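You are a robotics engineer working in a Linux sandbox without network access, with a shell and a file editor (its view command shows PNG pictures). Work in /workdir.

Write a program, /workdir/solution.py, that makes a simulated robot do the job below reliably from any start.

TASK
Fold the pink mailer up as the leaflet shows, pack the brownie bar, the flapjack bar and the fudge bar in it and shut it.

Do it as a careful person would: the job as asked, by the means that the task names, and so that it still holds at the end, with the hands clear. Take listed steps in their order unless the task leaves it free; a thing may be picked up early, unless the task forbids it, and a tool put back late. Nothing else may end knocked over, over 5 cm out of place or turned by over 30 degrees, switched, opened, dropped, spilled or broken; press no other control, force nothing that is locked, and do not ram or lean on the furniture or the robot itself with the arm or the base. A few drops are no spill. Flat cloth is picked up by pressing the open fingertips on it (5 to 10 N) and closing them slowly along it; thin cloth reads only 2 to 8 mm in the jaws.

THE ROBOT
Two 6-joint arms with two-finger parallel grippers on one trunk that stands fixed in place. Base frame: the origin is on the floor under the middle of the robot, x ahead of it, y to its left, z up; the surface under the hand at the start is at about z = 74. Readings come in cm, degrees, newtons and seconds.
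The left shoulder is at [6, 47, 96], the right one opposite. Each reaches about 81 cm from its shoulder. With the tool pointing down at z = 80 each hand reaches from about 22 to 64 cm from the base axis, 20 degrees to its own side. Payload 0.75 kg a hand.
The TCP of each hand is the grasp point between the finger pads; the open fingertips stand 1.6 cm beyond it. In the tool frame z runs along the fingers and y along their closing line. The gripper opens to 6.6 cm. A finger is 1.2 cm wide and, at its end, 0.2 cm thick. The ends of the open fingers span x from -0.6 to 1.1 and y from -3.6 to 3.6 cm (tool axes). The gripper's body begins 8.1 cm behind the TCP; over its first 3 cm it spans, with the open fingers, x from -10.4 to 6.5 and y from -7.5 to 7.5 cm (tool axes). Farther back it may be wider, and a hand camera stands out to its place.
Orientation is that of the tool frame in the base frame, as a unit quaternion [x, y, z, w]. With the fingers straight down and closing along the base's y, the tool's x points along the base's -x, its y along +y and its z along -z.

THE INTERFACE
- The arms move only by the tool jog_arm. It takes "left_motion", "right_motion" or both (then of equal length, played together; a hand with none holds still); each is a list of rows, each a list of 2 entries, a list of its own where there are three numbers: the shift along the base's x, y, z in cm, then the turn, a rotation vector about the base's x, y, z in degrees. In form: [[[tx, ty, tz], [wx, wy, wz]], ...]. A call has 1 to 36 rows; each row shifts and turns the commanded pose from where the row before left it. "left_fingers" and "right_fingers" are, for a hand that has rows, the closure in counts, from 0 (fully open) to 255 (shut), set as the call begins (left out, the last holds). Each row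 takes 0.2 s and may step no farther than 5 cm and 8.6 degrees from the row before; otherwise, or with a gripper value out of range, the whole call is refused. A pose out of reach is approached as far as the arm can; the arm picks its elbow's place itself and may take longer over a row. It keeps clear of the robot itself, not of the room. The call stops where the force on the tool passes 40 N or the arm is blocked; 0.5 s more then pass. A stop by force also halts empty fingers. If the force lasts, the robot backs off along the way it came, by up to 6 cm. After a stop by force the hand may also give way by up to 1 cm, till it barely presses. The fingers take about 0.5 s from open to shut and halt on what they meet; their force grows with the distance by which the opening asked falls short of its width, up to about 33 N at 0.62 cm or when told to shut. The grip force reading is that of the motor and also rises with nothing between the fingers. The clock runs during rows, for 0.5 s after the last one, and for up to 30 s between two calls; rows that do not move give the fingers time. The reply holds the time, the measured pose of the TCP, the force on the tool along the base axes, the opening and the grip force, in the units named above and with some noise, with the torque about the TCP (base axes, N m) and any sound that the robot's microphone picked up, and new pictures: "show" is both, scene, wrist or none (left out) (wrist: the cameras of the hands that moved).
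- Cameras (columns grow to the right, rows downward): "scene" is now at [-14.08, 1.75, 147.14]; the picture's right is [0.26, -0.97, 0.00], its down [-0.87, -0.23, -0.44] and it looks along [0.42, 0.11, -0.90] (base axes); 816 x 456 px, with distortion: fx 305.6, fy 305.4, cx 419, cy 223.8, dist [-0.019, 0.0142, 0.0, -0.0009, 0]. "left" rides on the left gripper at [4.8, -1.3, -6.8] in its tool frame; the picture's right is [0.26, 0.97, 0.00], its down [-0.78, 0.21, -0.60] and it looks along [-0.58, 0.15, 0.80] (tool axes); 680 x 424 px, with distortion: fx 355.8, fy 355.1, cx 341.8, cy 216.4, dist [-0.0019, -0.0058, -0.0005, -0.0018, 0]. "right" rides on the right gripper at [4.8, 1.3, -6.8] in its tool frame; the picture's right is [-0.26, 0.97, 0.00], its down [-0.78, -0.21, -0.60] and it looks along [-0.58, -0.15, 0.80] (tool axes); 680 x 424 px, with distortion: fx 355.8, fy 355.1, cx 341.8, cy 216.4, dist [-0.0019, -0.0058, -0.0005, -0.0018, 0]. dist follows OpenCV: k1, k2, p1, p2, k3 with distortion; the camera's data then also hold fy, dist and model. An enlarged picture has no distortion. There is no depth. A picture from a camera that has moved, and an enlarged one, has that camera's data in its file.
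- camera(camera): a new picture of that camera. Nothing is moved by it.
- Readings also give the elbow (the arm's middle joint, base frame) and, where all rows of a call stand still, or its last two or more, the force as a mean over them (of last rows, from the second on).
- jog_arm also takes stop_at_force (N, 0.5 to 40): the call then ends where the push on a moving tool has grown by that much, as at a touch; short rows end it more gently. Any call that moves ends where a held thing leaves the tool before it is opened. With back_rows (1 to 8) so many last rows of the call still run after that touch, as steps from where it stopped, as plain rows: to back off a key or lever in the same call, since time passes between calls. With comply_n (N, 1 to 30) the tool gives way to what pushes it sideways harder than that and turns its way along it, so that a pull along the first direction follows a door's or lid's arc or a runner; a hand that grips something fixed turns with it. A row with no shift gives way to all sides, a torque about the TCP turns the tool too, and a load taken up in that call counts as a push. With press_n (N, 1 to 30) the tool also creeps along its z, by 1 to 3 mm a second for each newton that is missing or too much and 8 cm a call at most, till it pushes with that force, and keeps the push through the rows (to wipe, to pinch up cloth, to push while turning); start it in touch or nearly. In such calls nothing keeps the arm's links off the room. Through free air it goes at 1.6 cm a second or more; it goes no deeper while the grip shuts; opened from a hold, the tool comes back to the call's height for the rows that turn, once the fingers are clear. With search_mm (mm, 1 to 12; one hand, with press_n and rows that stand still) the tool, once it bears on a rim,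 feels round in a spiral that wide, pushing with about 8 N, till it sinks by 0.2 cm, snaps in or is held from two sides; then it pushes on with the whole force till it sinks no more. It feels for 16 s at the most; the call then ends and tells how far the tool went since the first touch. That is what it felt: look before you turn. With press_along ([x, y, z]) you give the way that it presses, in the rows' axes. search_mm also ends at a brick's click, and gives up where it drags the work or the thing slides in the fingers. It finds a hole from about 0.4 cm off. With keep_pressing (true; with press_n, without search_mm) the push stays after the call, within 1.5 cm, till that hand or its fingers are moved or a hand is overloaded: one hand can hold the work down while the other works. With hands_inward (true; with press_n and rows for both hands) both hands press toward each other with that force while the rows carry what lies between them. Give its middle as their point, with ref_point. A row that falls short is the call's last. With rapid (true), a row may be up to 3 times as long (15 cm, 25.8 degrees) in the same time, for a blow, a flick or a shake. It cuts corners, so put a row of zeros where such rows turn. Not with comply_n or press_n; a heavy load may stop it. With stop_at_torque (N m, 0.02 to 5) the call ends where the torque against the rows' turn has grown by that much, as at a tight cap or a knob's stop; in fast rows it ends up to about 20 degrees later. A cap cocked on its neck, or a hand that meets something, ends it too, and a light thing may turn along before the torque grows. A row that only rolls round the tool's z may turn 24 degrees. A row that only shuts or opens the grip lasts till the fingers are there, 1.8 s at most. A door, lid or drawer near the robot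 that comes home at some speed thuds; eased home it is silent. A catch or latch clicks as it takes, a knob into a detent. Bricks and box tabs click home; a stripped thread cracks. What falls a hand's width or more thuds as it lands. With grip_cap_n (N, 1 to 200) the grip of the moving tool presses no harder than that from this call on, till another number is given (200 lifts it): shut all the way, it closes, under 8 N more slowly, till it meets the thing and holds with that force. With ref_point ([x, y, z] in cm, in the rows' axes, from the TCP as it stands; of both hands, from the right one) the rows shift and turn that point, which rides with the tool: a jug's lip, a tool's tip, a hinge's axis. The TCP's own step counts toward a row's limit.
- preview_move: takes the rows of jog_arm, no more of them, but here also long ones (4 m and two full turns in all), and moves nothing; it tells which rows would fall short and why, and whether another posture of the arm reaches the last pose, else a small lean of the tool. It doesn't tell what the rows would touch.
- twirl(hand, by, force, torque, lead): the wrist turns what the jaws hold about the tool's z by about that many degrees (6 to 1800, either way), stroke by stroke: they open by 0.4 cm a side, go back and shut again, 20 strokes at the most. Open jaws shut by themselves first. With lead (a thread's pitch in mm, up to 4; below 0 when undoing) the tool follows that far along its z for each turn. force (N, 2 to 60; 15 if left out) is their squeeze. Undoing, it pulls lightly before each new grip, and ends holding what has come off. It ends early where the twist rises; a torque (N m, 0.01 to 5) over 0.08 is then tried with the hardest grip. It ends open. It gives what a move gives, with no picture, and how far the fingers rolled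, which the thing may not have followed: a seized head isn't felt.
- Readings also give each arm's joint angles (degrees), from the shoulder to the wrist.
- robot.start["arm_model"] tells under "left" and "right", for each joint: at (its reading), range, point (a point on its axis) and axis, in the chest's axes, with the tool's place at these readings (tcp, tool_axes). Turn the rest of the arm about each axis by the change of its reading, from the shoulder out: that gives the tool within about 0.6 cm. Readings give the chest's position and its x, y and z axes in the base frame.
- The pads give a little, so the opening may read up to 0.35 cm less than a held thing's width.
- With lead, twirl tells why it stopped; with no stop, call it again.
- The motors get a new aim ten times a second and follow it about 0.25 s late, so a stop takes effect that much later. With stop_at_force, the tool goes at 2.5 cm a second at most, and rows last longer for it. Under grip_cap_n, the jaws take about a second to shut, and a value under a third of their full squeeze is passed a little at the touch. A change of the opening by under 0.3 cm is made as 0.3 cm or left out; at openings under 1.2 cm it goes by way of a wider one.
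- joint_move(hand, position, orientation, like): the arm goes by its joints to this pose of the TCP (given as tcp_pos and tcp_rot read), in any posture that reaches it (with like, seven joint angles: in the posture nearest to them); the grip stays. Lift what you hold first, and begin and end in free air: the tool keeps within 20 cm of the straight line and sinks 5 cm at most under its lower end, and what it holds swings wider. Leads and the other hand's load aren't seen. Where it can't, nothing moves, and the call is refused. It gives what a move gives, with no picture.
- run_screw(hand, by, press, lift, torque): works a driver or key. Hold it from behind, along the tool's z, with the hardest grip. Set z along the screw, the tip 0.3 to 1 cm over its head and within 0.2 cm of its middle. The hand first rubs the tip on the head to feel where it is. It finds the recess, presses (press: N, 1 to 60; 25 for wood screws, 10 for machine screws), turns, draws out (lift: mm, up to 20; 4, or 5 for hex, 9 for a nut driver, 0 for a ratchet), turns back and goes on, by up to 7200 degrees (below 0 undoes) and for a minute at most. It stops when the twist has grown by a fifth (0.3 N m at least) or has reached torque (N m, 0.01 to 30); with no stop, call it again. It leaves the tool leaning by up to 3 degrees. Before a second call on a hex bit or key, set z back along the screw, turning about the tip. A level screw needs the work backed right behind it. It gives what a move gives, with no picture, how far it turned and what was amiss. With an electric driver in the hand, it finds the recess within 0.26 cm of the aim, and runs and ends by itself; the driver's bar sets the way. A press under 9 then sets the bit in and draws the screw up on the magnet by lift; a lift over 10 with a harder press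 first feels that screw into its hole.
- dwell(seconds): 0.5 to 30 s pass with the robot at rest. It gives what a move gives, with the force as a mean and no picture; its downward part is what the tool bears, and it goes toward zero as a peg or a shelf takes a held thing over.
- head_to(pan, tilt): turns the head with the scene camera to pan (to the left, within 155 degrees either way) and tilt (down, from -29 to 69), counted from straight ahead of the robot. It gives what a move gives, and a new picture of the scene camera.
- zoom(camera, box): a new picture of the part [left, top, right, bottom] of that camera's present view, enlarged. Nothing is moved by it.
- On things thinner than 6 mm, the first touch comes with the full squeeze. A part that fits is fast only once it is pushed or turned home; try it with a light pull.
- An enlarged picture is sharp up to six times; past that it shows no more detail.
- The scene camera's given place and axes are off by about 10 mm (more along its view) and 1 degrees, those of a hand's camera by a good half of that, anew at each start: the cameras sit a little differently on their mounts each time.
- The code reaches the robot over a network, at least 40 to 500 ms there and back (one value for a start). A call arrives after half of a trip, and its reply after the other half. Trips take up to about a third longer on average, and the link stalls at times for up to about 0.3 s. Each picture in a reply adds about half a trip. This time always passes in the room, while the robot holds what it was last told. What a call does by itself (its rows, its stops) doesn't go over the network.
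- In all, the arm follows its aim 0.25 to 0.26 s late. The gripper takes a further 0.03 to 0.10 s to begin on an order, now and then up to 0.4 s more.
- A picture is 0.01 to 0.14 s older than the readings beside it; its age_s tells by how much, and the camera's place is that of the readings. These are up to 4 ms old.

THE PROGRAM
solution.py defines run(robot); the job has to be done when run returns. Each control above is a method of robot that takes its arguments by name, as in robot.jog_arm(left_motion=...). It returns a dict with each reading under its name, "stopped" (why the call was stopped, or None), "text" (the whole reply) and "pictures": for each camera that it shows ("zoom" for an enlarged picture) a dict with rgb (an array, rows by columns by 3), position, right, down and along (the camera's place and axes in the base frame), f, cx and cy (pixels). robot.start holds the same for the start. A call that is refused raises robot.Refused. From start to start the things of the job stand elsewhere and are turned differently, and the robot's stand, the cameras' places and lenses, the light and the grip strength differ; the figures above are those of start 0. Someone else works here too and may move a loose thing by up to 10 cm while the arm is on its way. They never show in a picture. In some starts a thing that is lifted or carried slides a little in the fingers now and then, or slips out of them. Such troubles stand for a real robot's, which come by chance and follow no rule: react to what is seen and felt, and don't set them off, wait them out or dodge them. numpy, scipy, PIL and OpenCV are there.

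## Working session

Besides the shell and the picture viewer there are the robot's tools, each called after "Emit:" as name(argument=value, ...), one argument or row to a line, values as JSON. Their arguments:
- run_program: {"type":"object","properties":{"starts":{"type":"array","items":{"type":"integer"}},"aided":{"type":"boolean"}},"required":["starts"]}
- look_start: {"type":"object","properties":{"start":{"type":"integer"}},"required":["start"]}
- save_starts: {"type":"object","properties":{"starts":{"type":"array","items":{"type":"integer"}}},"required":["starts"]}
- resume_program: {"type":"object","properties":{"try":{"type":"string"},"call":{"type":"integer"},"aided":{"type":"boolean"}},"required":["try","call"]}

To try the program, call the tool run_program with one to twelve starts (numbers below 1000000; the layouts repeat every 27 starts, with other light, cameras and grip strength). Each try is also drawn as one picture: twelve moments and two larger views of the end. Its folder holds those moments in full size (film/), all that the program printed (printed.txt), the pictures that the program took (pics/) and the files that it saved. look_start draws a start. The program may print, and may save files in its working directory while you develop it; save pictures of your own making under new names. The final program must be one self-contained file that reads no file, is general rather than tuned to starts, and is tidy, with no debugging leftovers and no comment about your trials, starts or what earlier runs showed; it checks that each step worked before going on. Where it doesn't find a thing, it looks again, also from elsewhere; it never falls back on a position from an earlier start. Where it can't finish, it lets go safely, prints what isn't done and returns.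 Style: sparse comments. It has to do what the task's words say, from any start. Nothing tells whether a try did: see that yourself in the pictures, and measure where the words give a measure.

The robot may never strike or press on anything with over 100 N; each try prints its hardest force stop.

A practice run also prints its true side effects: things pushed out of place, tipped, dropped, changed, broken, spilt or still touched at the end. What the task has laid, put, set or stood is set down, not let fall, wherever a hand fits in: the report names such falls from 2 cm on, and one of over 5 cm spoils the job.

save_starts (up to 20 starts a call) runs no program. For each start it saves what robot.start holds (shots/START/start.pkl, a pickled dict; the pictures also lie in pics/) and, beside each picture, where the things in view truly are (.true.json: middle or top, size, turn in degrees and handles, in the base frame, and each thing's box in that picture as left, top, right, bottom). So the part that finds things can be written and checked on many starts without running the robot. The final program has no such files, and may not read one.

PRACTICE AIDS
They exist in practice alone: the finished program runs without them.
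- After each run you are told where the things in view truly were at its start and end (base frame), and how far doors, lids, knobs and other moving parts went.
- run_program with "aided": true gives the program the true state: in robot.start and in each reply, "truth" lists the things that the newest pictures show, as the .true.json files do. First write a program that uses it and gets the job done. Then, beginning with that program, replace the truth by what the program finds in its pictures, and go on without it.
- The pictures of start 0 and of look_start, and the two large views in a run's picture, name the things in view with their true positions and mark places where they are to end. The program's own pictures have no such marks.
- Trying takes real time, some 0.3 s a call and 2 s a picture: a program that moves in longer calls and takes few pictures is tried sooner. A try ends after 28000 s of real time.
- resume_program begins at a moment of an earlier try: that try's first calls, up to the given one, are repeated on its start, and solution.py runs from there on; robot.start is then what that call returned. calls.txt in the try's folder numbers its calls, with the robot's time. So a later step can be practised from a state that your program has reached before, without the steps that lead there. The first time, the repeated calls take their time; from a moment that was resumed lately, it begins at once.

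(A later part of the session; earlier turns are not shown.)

```bash
cd /workdir; ls dev; wc -l dev/p*.py; cat /tmp/e.py
```

```text
build.sh
clear.py
debug.py
dry.sh
ed.py
kin.py
lg.sh
lib0.py
ls.sh
p1_geom.py
p2_vision.py
p3_motion.py
p4_survey.py
p5_fold.py
p6_walls.py
p7_bars.py
p8_lid.py
p9_job.py
py
sheet.py
sol.py
sol_old.py
t_bars.py
  253 dev/p1_geom.py
  309 dev/p2_vision.py
  225 dev/p3_motion.py
  145 dev/p4_survey.py
  163 dev/p5_fold.py
  179 dev/p6_walls.py
  121 dev/p7_bars.py
   86 dev/p8_lid.py
  198 dev/p9_job.py
 1679 total
def go_on(g,first=0,last=99):
    try:
        for k,(name,f) in list(enumerate(g.stages()))[first:last]:
            t=time.time(); c=time.process_time(); f(); print(f'=== done {name} sim {DBG["time"]:.0f} real {time.time()-t:.0f} cpu {time.process_time()-c:.0f}'); 
            if k>0: checkpoint(g,str(k+1))
        builtins.print('ALL DONE')
    except Trouble as t:
        print('Trouble FINAL',t); builtins.print('FAILED',t); g.back_off()
    g.park_both()
def run(robot):
    g=Job(robot); DBG['truth'].update({t['name']:t for t in robot.start.get('truth',[])})
    go_on(g)
```

```bash
cd /workdir; cat dev/p1_geom.py dev/p2_vision.py
```

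```text
"""Folds the pink mailer as its leaflet shows, packs the three bars and shuts it.

Lengths are in cm and angles in degrees. The mailer's own frame has its origin under the middle
of its floor, X toward the lid, Y to the left and Z up.
"""
import contextlib
import itertools

import cv2
import numpy as np
from scipy.ndimage import map_coordinates, uniform_filter1d
from scipy.optimize import least_squares, minimize
from scipy.spatial.transform import Rotation

SIDE = {'left': 1, 'right': -1}
TABLE = 74.0
CARD = 0.15
OPEN = 6.6
TIP = np.array([0.25, 0.0, 1.6])
DOWN = np.diag([-1.0, 1.0, -1.0])
BARS = {'brownie': (10.0, 4.5, 1.8), 'fudge': (8.5, 3.5, 1.7), 'flapjack': (10.5, 4.0, 1.7)}


class Trouble(Exception):
    """A step that could not be brought to its end."""


# ---------------------------------------------------------------- geometry

def vec(*v):
    return np.array(v, float)


def unit(v):
    return np.asarray(v, float) / np.linalg.norm(v)


def sind(a):
    return np.sin(np.radians(a))


def cosd(a):
    return np.cos(np.radians(a))


def rx(a):
    c, s = cosd(a), sind(a)
    return np.array([[1, 0, 0], [0, c, -s], [0, s, c]])


def ry(a):
    c, s = cosd(a), sind(a)
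    return np.array([[c, 0, s], [0, 1, 0], [-s, 0, c]])


def rz(a):
    c, s = cosd(a), sind(a)
    return np.array([[c, -s, 0], [s, c, 0], [0, 0, 1]])


def turn(w):
    return cv2.Rodrigues(np.radians(np.asarray(w, float)))[0]


def turn_of(R):
    return Rotation.from_matrix(R).as_rotvec(degrees=True)


def wrap(a, period=360):
    return (a + period / 2) % period - period / 2


def tool_axes(z, y):
    """The tool's axes with the fingers along z and closing as nearly as may be along y."""
    z = unit(z)
    y = unit(np.asarray(y, float) - z * np.dot(y, z))
    return np.c_[np.cross(y, z), y, z]


# ---------------------------------------------------------------- the arms' kinematics

UPPER, UPPER_BEND, FORE, HAND = 30.585, 11.23, 30.0, 19.97
FLANGE = ry(-90) @ DOWN
JOINT_RANGE = np.array([[-175, 175], [-104, 70], [2, 178], [-175, 175], [-105, 126], [-175, 175]], float)


def forward(hand, q):
    """TCP position and axes, and a point on each joint's axis with that axis."""
    s = SIDE[hand]
    shoulder = vec(6, 47 * s, 96)
    R = rz(-s * q[0])
    axes = [vec(0, 0, -s), R[:, 1], R[:, 1]]
    elbow = shoulder + UPPER * (R @ ry(q[1] + UPPER_BEND))[:, 2]
    R = R @ ry(q[1] + q[2] - 90)
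    wrist = elbow + FORE * R[:, 0]
    axes.append(-s * R[:, 0])
    R = R @ rx(-s * q[3]) @ ry(q[4])
    axes += [R[:, 1], -s * R[:, 0]]
    points = np.array([shoulder, shoulder, elbow, elbow, wrist, wrist])
    return wrist + HAND * R[:, 0], R @ rx(-s * q[5]) @ FLANGE, points, np.array(axes)


def inverse(hand, p, R, near):
    """Joint angles for a TCP pose, in the posture nearest to the angles given."""
    s = SIDE[hand]
    w = p - HAND * R[:, 2] - vec(6, 47 * s, 96)
    d = np.linalg.norm(w)
    rise = np.degrees(np.arcsin(w[2] / d))
    a = np.degrees(np.arccos(np.clip((UPPER ** 2 + d * d - FORE ** 2) / (2 * UPPER * d), -1, 1)))
    b = np.degrees(np.arccos(np.clip((FORE ** 2 + d * d - UPPER ** 2) / (2 * FORE * d), -1, 1)))
    q0, q1 = -s * np.degrees(np.arctan2(w[1], w[0])), 90 - rise - a - UPPER_BEND
    q2 = b - rise + 90 - q1
    M = (rz(-s * q0) @ ry(q1 + q2 - 90)).T @ R @ FLANGE.T
    pitch = np.degrees(np.arccos(np.clip(M[0, 0], -1, 1)))
    roll1 = -s * np.degrees(np.arctan2(M[1, 0], -M[2, 0]))
    roll2 = -s * np.degrees(np.arctan2(M[0, 1], M[0, 2]))
    wrists = [vec(near[3] + wrap(roll1 + k - near[3]), p, near[5] + wrap(roll2 + k - near[5]))
              for k, p in ((0, pitch), (180, -pitch))]
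    return np.r_[q0, q1, q2, min(wrists, key=lambda c: np.abs(c - near[3:]).sum())]


def weight_torque(hand, q):
    """Roughly what the arm's own weight puts on each joint, in N m."""
    p, R, points, axes = forward(hand, q)
    parts = ((1, 0.8, (points[0] + points[2]) / 2), (2, 0.85, 0.35 * points[2] + 0.65 * points[4]), (5, 0.6, p - 10 * R[:, 2]))
    return sum((np.arange(6) <= last) * (np.cross(at - points, vec(0, 0, -0.0981 * mass)) * axes).sum(1)
               for last, mass, at in parts)


# ---------------------------------------------------------------- the mailer

def mirrored(half):
    return half + [(x, -y) for x, y in reversed(half)]


def make_panels():
    """name: (parent, a point on the crease, the crease's axis, outline in the flat blank)."""
    panels = {
        'floor': (None, None, None, mirrored([(-6.1, 9.58), (6.1, 9.58)])),
        'front': ('floor', (-6.1, 0), (0, 1), mirrored([(-11.4, 0.3), (-12.4, 1.1), (-12.4, 9.35), (-6.1, 9.35)])),
        'back': ('floor', (6.1, 0), (0, -1), mirrored([(6.1, 9.35), (12.49, 9.35)])),
        'lid': ('back', (12.49, 0), (0, -1), mirrored([(12.49, 8.75), (24.42, 8.75)])),
        'tuck': ('lid', (24.42, 0), (0, -1),
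                 mirrored([(24.42, 8.36), (28.2, 8.36), (29.1, 8.17), (29.75, 7.7), (30.2, 7.0), (30.37, 6.1)])),
    }
    ear = [(6.25, 9.35), (6.25, 14.6), (6.6, 14.95), (10.65, 14.95), (12.0, 12.45), (12.27, 9.35)]
    for hand, s in SIDE.items():
        for name, parent, y, outline in (
                ('outer', 'floor', 9.58, [(-6.12, 9.58), (-6.12, 15.97), (6.12, 15.97), (6.12, 9.58)]),
                ('top', hand + ' outer', 15.97, [(-5.82, 15.97), (-5.8, 16.47), (5.8, 16.47), (5.82, 15.97)]),
                ('inner', hand + ' top', 16.47, [(-5.8, 16.47), (-5.52, 22.6), (5.52, 22.6), (5.8, 16.47)]),
                ('back ear', 'back', 9.35, ear),
                ('front ear', 'front', 9.35, [(-x, y) for x, y in reversed(ear)]),
                ('wing', 'lid', 8.75, [(12.56, 8.75), (12.96, 10.18), (13.84, 11.43), (14.85, 12.46),
                                       (17.72, 14.35), (22.0, 14.35), (23.87, 8.75)])):
            panels[f'{hand} {name}'] = (parent, (0, s * y), (s, 0), [(x, s * y) for x, y in outline[::s]])
    return panels


PANELS = make_panels()


def rim_samples(outline, spacing=0.7):
    """Points along a panel's outline and the outward direction at each."""
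    corners = np.c_[outline, np.zeros(len(outline))]
    points, outward = [], []
    for a, b in zip(corners, np.roll(corners, -1, 0)):
        n = int(np.linalg.norm(b - a) / spacing)
        points += [a + (b - a) * (k + 0.5) / n for k in range(n)]
        outward += [np.cross(vec(0, 0, 1), unit(b - a))] * n
    return np.array(points), np.array(outward)


def bounds(outline):
    """The lines that bound a panel, as rows of an outward normal and a distance."""
    corners = cv2.convexHull(np.float32(outline))[:, 0].astype(float)
    sides = np.roll(corners, -1, 0) - corners
    normals = sides[:, ::-1] * vec(1, -1) / np.linalg.norm(sides, axis=1, keepdims=True)
    return np.c_[normals, (normals * corners).sum(1)]


def within(name, points):
    return (points[:, :2] @ BOUNDS[name][:, :2].T < BOUNDS[name][:, 2]).all(1)


def cut_rim(name):
    """The part of a panel's rim that is no crease."""
    points, outward = RIMS[name]
    cut = ~np.any([within(other, points + 0.05 * outward) for other in PANELS if other != name], axis=0)
    return points[cut], np.cross(outward[cut], vec(0, 0, 1))


RIMS = {name: rim_samples(panel[3]) for name, panel in PANELS.items()}
BOUNDS = {name: bounds(panel[3]) for name, panel in PANELS.items()}
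CUTS = {name: cut_rim(name) for name in PANELS}


class Mailer:
    """Where the mailer lies and how far each crease is folded."""

    def __init__(self, x, y, yaw, folds=None):
        self.x, self.y, self.yaw = x, y, yaw
        self.folds = dict.fromkeys(list(PANELS)[1:], 0.0) | (folds or {})

    def changed(self, shift=(0, 0, 0), folds=None):
        return Mailer(self.x + shift[0], self.y + shift[1], self.yaw + shift[2], self.folds | (folds or {}))

    def way_to(self, other):
        return vec(other.x - self.x, other.y - self.y, wrap(other.yaw - self.yaw))

    @property
    def axes(self):
        return rz(self.yaw)

    def to_base(self, p):
        return vec(self.x, self.y, TABLE) + np.asarray(p, float) @ self.axes.T

    def from_base(self, p):
        return (np.asarray(p, float) - vec(self.x, self.y, TABLE)) @ self.axes

    def frames(self):
        """For each panel the turn and shift that take it from the flat blank to the base frame."""
        frames = {'floor': (self.axes, vec(self.x, self.y, TABLE + CARD / 2))}
        for name, (parent, pivot, axis, _) in PANELS.items():
            if parent:
                R, t = frames[parent]
                fold, pivot = turn(vec(*axis, 0) * self.folds[name]), vec(*pivot, 0)
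                frames[name] = (R @ fold, t + R @ (pivot - fold @ pivot))
        return frames

    def outlines(self):
        return {name: np.array(PANELS[name][3]) @ R[:, :2].T + t for name, (R, t) in self.frames().items()}

    def rim(self, eye):
        """The rims of the faces that are turned toward the eye, with their outward directions."""
        points, outward = [], []
        for name, (R, t) in self.frames().items():
            p = RIMS[name][0] @ R.T + t
            points.append(p + R[:, 2] * CARD / 2 * np.sign(R[:, 2] @ (eye - p[0])))
            outward.append(RIMS[name][1] @ R.T)
        return np.concatenate(points), np.concatenate(outward)

    def cuts(self, eye):
        """Points on the cut edges that the eye can see, and the edges' directions."""
        frames = self.frames()
        points = np.concatenate([CUTS[name][0] @ R.T + t for name, (R, t) in frames.items()])
        along = np.concatenate([CUTS[name][1] @ R.T for name, (R, t) in frames.items()])
        seen = np.ones(len(points), bool)
        for name, (R, t) in frames.items():
            e, p = (eye - t) @ R, (points - t) @ R
            behind = np.flatnonzero(p[:, 2] * np.sign(e[2]) < -0.1)
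            seen[behind] &= ~within(name, e + (p[behind] - e) * e[2] / (e[2] - p[behind, 2:]))
        return points[seen], along[seen]


# ---------------------------------------------------------------- pictures

class Lens:
    """A camera's place (its axes are right, down and along) and its projection."""

    def __init__(self, position, axes, focal, centre, dist):
        self.position, self.axes, self.focal, self.centre, self.dist = position, axes, focal, centre, dist

    @staticmethod
    def of(pic):
        axes = Rotation.from_matrix(np.c_[pic['right'], pic['down'], pic['along']]).as_matrix()
        dist = pic.get('dist')
        return Lens(vec(*pic['position']), axes, vec(pic['f'], pic.get('fy') or pic['f']),
                    vec(pic['cx'], pic['cy']), np.zeros(5) if dist is None else vec(*dist))

    def placed(self, position, axes):
        return Lens(position, axes, self.focal, self.centre, self.dist)

    def nudged(self, x):
        return self.placed(self.position + x[:3], turn(x[3:6]) @ self.axes)

    def depth(self, points):
        return (points - self.position) @ self.axes[:, 2]

    def project(self, points):
        p = (np.atleast_2d(points) - self.position) @ self.axes
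        x, y = np.clip(p[:, :2] / np.maximum(p[:, 2:], 0.5), -50, 50).T
        k1, k2, p1, p2, k3 = self.dist
        r2 = np.minimum(x * x + y * y, 3.0)
        gain = 1 + r2 * (k1 + r2 * (k2 + r2 * k3))
        bent = np.c_[x * gain + 2 * p1 * x * y + p2 * (r2 + 2 * x * x), y * gain + p1 * (r2 + 2 * y * y) + 2 * p2 * x * y]
        return bent * self.focal + self.centre

    def on_level(self, pixels, z):
        """Where the rays through these pixels meet the height z."""
        K = np.array([[self.focal[0], 0, self.centre[0]], [0, self.focal[1], self.centre[1]], [0, 0, 1]])
        xy = cv2.undistortPoints(np.asarray(pixels, float).reshape(-1, 1, 2), K, self.dist).reshape(-1, 2)
        rays = np.c_[xy, np.ones(len(xy))] @ self.axes.T
        return self.position + rays * ((z - self.position[2]) / np.minimum(rays[:, 2:], -1e-3))


def ramp(v, low, high):
    return np.clip((v - low) / (high - low), 0, 1)


class Picture:
    """A picture with maps of what looks like pink card, like wood and like the black robot."""

    def __init__(self, pic):
        self.rgb = np.asarray(pic['rgb'])
        self.lens = Lens.of(pic)
        self.size = vec(*self.rgb.shape[1::-1])
        smooth = cv2.GaussianBlur(self.rgb.astype(np.float32), (0, 0), 0.9)
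        log = np.log(smooth + 8)
        self.red, self.blue = log[..., 0] - log[..., 1], log[..., 2] - log[..., 1]
        self.bright, self.white = smooth.max(2), np.maximum(log.min(2), 4)
        magenta = self.red + self.blue
        self.pink = ramp(magenta, 0.0, 0.13) * ramp(self.blue, -0.34, -0.2) * ramp(self.bright, 55, 85)
        self.wood = ramp(-magenta, -0.08, 0.0) * np.maximum(ramp(-self.blue, 0.16, 0.26) * ramp(self.bright, 45, 70), ramp(self.bright, 120, 150))

    def inside(self, pixels, margin=3):
        return ((pixels > margin) & (pixels < self.size - 1 - margin)).all(-1)


def sample(image, pixels):
    return map_coordinates(image, [pixels[..., 1], pixels[..., 0]], order=1, mode='nearest')


def fill(shape, lens, polygons):
    mask = np.zeros(shape, np.uint8)
    for polygon in polygons:
        if lens.depth(polygon).min() > 1:
            cv2.fillPoly(mask, [np.round(lens.project(polygon) * 8).astype(np.int32)], 255, shift=3)
    return mask


def open_rim(picture, lens, mailer):
    """The rim points that should show against the table: their indices, pixels, normals and pixels to the cm."""
    points, outward = mailer.rim(lens.position)
    along = np.roll(points, -1, 0) - points
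    along = np.where(np.abs((outward * np.roll(outward, -1, 0)).sum(1, keepdims=True)) > 0.9999,
                     along, points - np.roll(points, 1, 0))
    pixels = lens.project(points)
    tangent = lens.project(points + 0.05 * along) - pixels
    normal = np.c_[-tangent[:, 1], tangent[:, 0]] / (np.linalg.norm(tangent, axis=1, keepdims=True) + 1e-9)
    normal *= np.sign((normal * (lens.project(points + 0.05 * outward) - pixels)).sum(1, keepdims=True))
    mask = fill(picture.pink.shape, lens, mailer.outlines().values())
    scale = lens.focal[0] / np.maximum(lens.depth(points), 1)
    clear = (0.3 * scale).clip(3, 12)[:, None]
    free = (sample(mask, pixels + normal * clear) == 0) & (sample(mask, pixels + normal * 2 * clear) == 0)
    index = np.flatnonzero(free & picture.inside(pixels) & (lens.depth(points) > 3))
    return index, pixels[index], normal[index], scale[index]


def find_rim(picture, lens, mailer, reach):
    """Finds the mailer's silhouette within reach (cm) of where it is expected.

    Returns the indices of the rim points that were found, their pixels, and normals as long as one over the tolerance.
    """
    index, pixels, normal, scale = open_rim(picture, lens, mailer)
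    if not len(index):
        return index, pixels, normal
    reach = (reach * scale).clip(3, 140)[:, None]
    steps = np.arange(-int(reach.max()) - 10, reach.max() + 10.1, 0.5)
    line = pixels[:, None] + steps[:, None] * normal[:, None]
    pink = uniform_filter1d(sample(picture.pink, line), 5, axis=1)
    wood = uniform_filter1d(sample(picture.wood, line) * picture.inside(line, 1), 7, axis=1)
    score = (np.roll(pink, 4, 1) - np.roll(pink, -4, 1)) * np.roll(pink, 8, 1) * np.maximum(
        np.roll(wood, -8, 1), np.roll(wood, -14, 1))
    score *= (np.abs(steps) <= reach)
    best = (score * (1 - 0.4 * np.abs(steps) / reach)).argmax(1)
    rows = np.arange(len(index))
    window = np.clip(best[:, None] + np.arange(-5, 6), 0, len(steps) - 1)
    weight = score[rows[:, None], window].clip(0) ** 2 + 1e-9
    offset = (weight * steps[window]).sum(1, keepdims=True) / weight.sum(1, keepdims=True)
    good = score[rows, best] > 0.45
    return index[good], (pixels + offset * normal)[good], (normal / np.maximum(reach / 4, 1))[good]


def agreement(picture, lens, mailer, within=0.25):
    """How many rim points show where they are expected, and how many plainly do not."""
    _, pixels, normal, scale = open_rim(picture, lens, mailer)
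    step = normal * np.maximum(within * scale, 3)[:, None]
    seen = picture.inside(pixels + step) & picture.inside(pixels - step)
    (pink_in, wood_in), (pink_out, wood_out) = ((sample(picture.pink, p) > 0.5, sample(picture.wood, p) > 0.5)
                                                for p in (pixels - step, pixels + step))
    return vec((seen & pink_in & wood_out).sum(), (seen & (wood_in & wood_out | pink_in & pink_out)).sum())


def fit_rims(pictures, model, x, prior, reaches):
    """Fits x so that the mailer's silhouette matches in all pictures.

    model(x) gives a (lens, mailer) for each picture and prior(x) further residuals. Returns x
    and the counts of the rim points that agree and that do not.
    """
    for reach in reaches:
        found = [find_rim(picture, lens, mailer, reach) for picture, (lens, mailer) in zip(pictures, model(x))]

        def residuals(x):
            miss = np.concatenate([((lens.project(mailer.rim(lens.position)[0][index]) - pixels) * normal).sum(1)
                                   for (lens, mailer), (index, pixels, normal) in zip(model(x), found)])
            return np.r_[np.sign(miss) * np.sqrt(np.log1p(miss * miss)), prior(x)]

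        x = least_squares(residuals, x, max_nfev=12, xtol=1e-4, ftol=1e-4).x
    return x, sum(agreement(picture, *view) for picture, view in zip(pictures, model(x)))


def place_mailer(picture, mailer, reaches):
    x, counts = fit_rims([picture], lambda x: [(picture.lens, mailer.changed(x))], np.zeros(3), lambda x: x / 3, reaches)
    return mailer.changed(x), counts


def search_mailer(picture, mailer, yaws):
    """Searches the whole table for the place where the mailer, folded as it is, covers most pink and least wood."""
    lens, cell, corner, shape = picture.lens, 0.5, vec(-10, -70), (200, 280)
    grid = np.dstack([*(np.indices(shape) * cell + corner[:, None, None]), np.full(shape, TABLE)])
    pixels = lens.project(grid.reshape(-1, 3)).reshape(*shape, 2)
    evidence = ((sample(picture.pink, pixels) - sample(picture.wood, pixels)) * picture.inside(pixels)).astype(np.float32)
    best = -np.inf, mailer
    for yaw in yaws:
        shadow = np.zeros((181, 181), np.uint8)
        for outline in Mailer(mailer.x, mailer.y, yaw, mailer.folds).outlines().values():
            rays = outline - lens.position
            cast = (lens.position + rays * (TABLE - lens.position[2]) / rays[:, 2:])[:, :2]
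            cv2.fillPoly(shadow, [np.round(((cast - vec(mailer.x, mailer.y)) / cell + 90)[:, ::-1] * 8).astype(np.int32)], 1, shift=3)
        score = cv2.filter2D(evidence, -1, shadow / np.float32(shadow.sum()), borderType=cv2.BORDER_CONSTANT)
        if score.max() > best[0]:
            best = score.max(), Mailer(*(corner + cell * vec(*np.unravel_index(score.argmax(), shape))), yaw, mailer.folds)
    return best


class Likeness:
    """Tells how well a mailer matches a picture: by the pink that it covers and by the lines along its cut edges."""

    def __init__(self, picture, blur):
        self.picture, self.lens = picture, picture.lens
        self.evidence = picture.pink - picture.wood
        image = cv2.GaussianBlur(np.log(picture.rgb.astype(np.float32) + 20), (0, 0), 0.7)
        gx, gy = (cv2.Sobel(image, -1, *d) / 8 for d in ((1, 0), (0, 1)))
        xx, xy, yy = (cv2.GaussianBlur(g.mean(2), (0, 0), 1.0) for g in (gx * gx, gx * gy, gy * gy))
        contrast = np.hypot(xx - yy, 2 * xy) + 1e-9
        white = cv2.dilate(ramp(cv2.morphologyEx(image[..., 1], cv2.MORPH_TOPHAT, np.ones((7, 7))), 0.06, 0.16), np.ones((3, 3)))
        strength = ramp(np.sqrt(contrast), 0.012, 0.04) * (cv2.erode(picture.bright, np.ones((9, 9))) > 45) * (0.6 + 2 * white) / contrast
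        self.lines = [cv2.GaussianBlur(g * strength, (0, 0), blur) * np.hypot(1, blur / 1.7) for g in (xx - yy, 2 * xy)]

    def __call__(self, mailer):
        points, along = mailer.cuts(self.lens.position)
        pixels = self.lens.project(points)
        dx, dy = (self.lens.project(points + 0.7 * along) - pixels).T
        length = np.hypot(dx, dy) + 1e-9
        line = ((dy * dy - dx * dx) * sample(self.lines[0], pixels) - 2 * dx * dy * sample(self.lines[1], pixels)) / length ** 2
        covered = fill(self.evidence.shape, self.lens, mailer.outlines().values())
        return cv2.mean(self.evidence, covered)[0] * cv2.countNonZero(covered) + 4 * (
            (line.clip(0) - 0.25) * length * self.picture.inside(pixels)).sum()


SPANS = {'back': (0, 110), 'front': (0, 120), 'ear': (-45, 130), 'outer': (0, 95), 'top': (0, 100), 'inner': (0, 120),
         'lid': (0, 95), 'tuck': (0, 130), 'wing': (-20, 130)}


def match_folds(picture, mailer, names):
    """Searches the mailer's place close by, and all angles of the folds named, for the best likeness."""
    def best(candidates):
        return max(candidates, key=likeness)

    for blur, reach, wide in ((4, 1.6, True), (2, 0.6, True), (0.8, 0.2, False)):
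        likeness = Likeness(picture, blur)
        for way in np.diag([1, 1, 4]):
            mailer = best(mailer.changed(way * d) for d in np.linspace(-reach, reach, 9))
        for name in names:
            low, high = SPANS[name.split()[-1]]
            angles = np.arange(low, high + 1, 1.5 * blur) if wide else np.clip(mailer.folds[name] + np.arange(-4, 4.1, 0.8), low, high)
            mailer = best(mailer.changed(folds={name: angle}) for angle in [mailer.folds[name], *angles])
    return mailer


def fit_bar(picture, name, frame, spread):
    """Fits x so that the edges of a bar's top and of its label match; frame(x) gives the axes and the middle of that top."""
    t = np.linspace(-0.4, 0.4, 12)
    edges = np.array([np.c_[u + 0 * t, t, 0 * t] for u in (-0.5, -0.35, 0.35, 0.5)] + [np.c_[t, v + 0 * t, 0 * t] for v in (-0.5, 0.5)])
    edges, across = edges * BARS[name], np.eye(3)[[0, 0, 0, 0, 1, 1], None]

    def cost(x):
        R, middle = frame(x)
        a, b = (picture.lens.project((edges + d * across).reshape(-1, 3) @ R.T + middle) for d in (-blur, blur))
        steps = np.array([(sample(image, a) - sample(image, b)) * picture.inside(a) * picture.inside(b) for image in images])
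        return 0.02 * np.sum((x / spread) ** 2) - np.tanh(2 * np.linalg.norm(steps.reshape(3, 6, -1).mean(2), axis=0)) @ vec(1, 2, 2, 1, 1.5, 1.5)

    x = np.zeros(len(spread))
    scale = picture.lens.focal[0] / picture.lens.depth(frame(x)[1])
    for blur in np.maximum((0.35, 0.15, 0.07), 1 / scale):
        images = [cv2.GaussianBlur(image, (0, 0), 0.8 * blur * scale) for image in (picture.red, picture.blue, 0.4 * picture.white)]
        x = min((x + blur * spread * d for d in itertools.product((0, -3, -1.5, 1.5, 3), repeat=3)), key=cost)
        x = minimize(cost, x, method='Nelder-Mead', options={'initial_simplex': x + blur * np.r_[[0 * spread], np.diag(spread)], 'xatol': 0.01}).x
    return x


def find_bar(picture, name):
    """Searches the table for a white label between ends of a bar's colour. Returns its x, y and yaw, or None."""
    length, width, height = BARS[name]
    wood = min(np.median(np.r_[picture.red[(picture.blue < -0.3) & (picture.bright > 70)], 0.2]), 0.34)
    colours = {'brownie': ramp(picture.red - wood, 0.09, 0.17) * ramp(-picture.blue, 0.18, 0.28),
               'fudge': ramp(-picture.red, 0.15, 0.35), 'flapjack': ramp(-picture.blue, 0.62, 0.8)}
    cell, corner, shape = 0.35, vec(10, -66), (190, 378)
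    grid = np.dstack([*(np.indices(shape) * cell + corner[:, None, None]), np.full(shape, TABLE + height)]).reshape(-1, 3)
    pixels = picture.lens.project(grid)
    seen = picture.inside(pixels) & (picture.lens.depth(grid) > 2)
    white = np.float32(sample(picture.white, pixels)).reshape(shape)
    ends = np.float32(sample(2 * colours[name] - sum(colours.values()), pixels) * seen).reshape(shape)
    offsets = np.moveaxis(np.indices((41, 41)) - 20, 0, -1) * cell
    best = 0.0, None
    for yaw in range(0, 180, 6):
        u, v = np.moveaxis(np.abs(offsets @ rz(yaw)[:2, :2]), -1, 0)
        middle, top = (u < 0.35 * length) & (v < width / 2), (u < length / 2) & (v < width / 2)
        around = (u < length / 2) & (v < width / 2 + 0.8) & ~middle
        label, beside, colour = (cv2.filter2D(image, -1, zone / np.float32(zone.sum()))
                                 for image, zone in ((white, middle), (white, around), (ends, top & ~middle)))
        score = ramp(label - beside, 0.05, 0.7) * colour
        if score.max() > best[0]:
            best = score.max(), vec(*(corner + cell * vec(*np.unravel_index(score.argmax(), shape))), yaw)
    find_bar.score = best[0]
    if best[0] < 0.22:
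        return None
    bar = best[1]
    return bar + fit_bar(picture, name, lambda x: (rz(bar[2] + x[2]), vec(*(bar + x)[:2], TABLE + height)), vec(1, 1, 12))


def finger_outline():
    """Points on the silhouette of the open fingers as a hand's camera sees it, with tangents."""
    points, tangents = [], []
    for s in (1, -1):
        corners = np.array([(1.47, 1.63, -1.9), (0.75, 0.16, 1.6), (0.75, 0, 1.6), (-0.25, 0, 1.6), (-1.46, 0.32, -1.9)])
        corners[:, 1] = s * (corners[:, 1] + OPEN / 2)
        for a, b, n in zip(corners, corners[1:], (10, 2, 8, 10)):
            points += [a + (b - a) * (k + 0.5) / n for k in range(n)]
            tangents += [s * (b - a)] * n
    return np.array(points), np.array(tangents)


def fit_mount(picture, lens):
    """Corrects a hand camera's place in its tool frame by where the open fingers show."""
    points, tangents = finger_outline()

    def expected(lens):
        pixels = lens.project(points)
        t = lens.project(points + 0.01 * tangents) - pixels
        return pixels, np.c_[-t[:, 1], t[:, 0]] / np.linalg.norm(t, axis=1, keepdims=True)

    blurred = cv2.GaussianBlur(np.log(picture.bright + 25), (0, 0), 3)
    normal = expected(lens)[1]
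    shifts = np.array(list(itertools.product(np.arange(-1.8, 1.9, 0.2), repeat=3)))
    pixels = lens.project((points - shifts[:, None]).reshape(-1, 3)).reshape(len(shifts), -1, 2)
    contrast = (sample(blurred, pixels + 7 * normal) - sample(blurred, pixels - 7 * normal)).mean(1)
    x = np.r_[shifts[contrast.argmax()], 0, 0, 0]
    for reach in (16, 10, 6, 4):
        pixels, normal = expected(lens.nudged(x))
        steps = np.arange(-reach, reach + 0.1, 0.25)
        slope = np.gradient(sample(picture.bright, pixels[:, None] + steps[:, None] * normal[:, None]), axis=1)
        slope = uniform_filter1d(slope, 5, axis=1)
        edge, seen = pixels + steps[slope.argmax(1), None] * normal, slope.max(1) > 1.2

        def residuals(x):
            return np.r_[((lens.nudged(x).project(points) - edge) * normal).sum(1)[seen] / 0.5, x[:3] / 0.5, x[3:] / 0.4]

        result = least_squares(residuals, x, loss='soft_l1', f_scale=2)
        x = result.x
    return lens.nudged(x), int((np.abs(result.fun[:-6]) < 3).sum())
```

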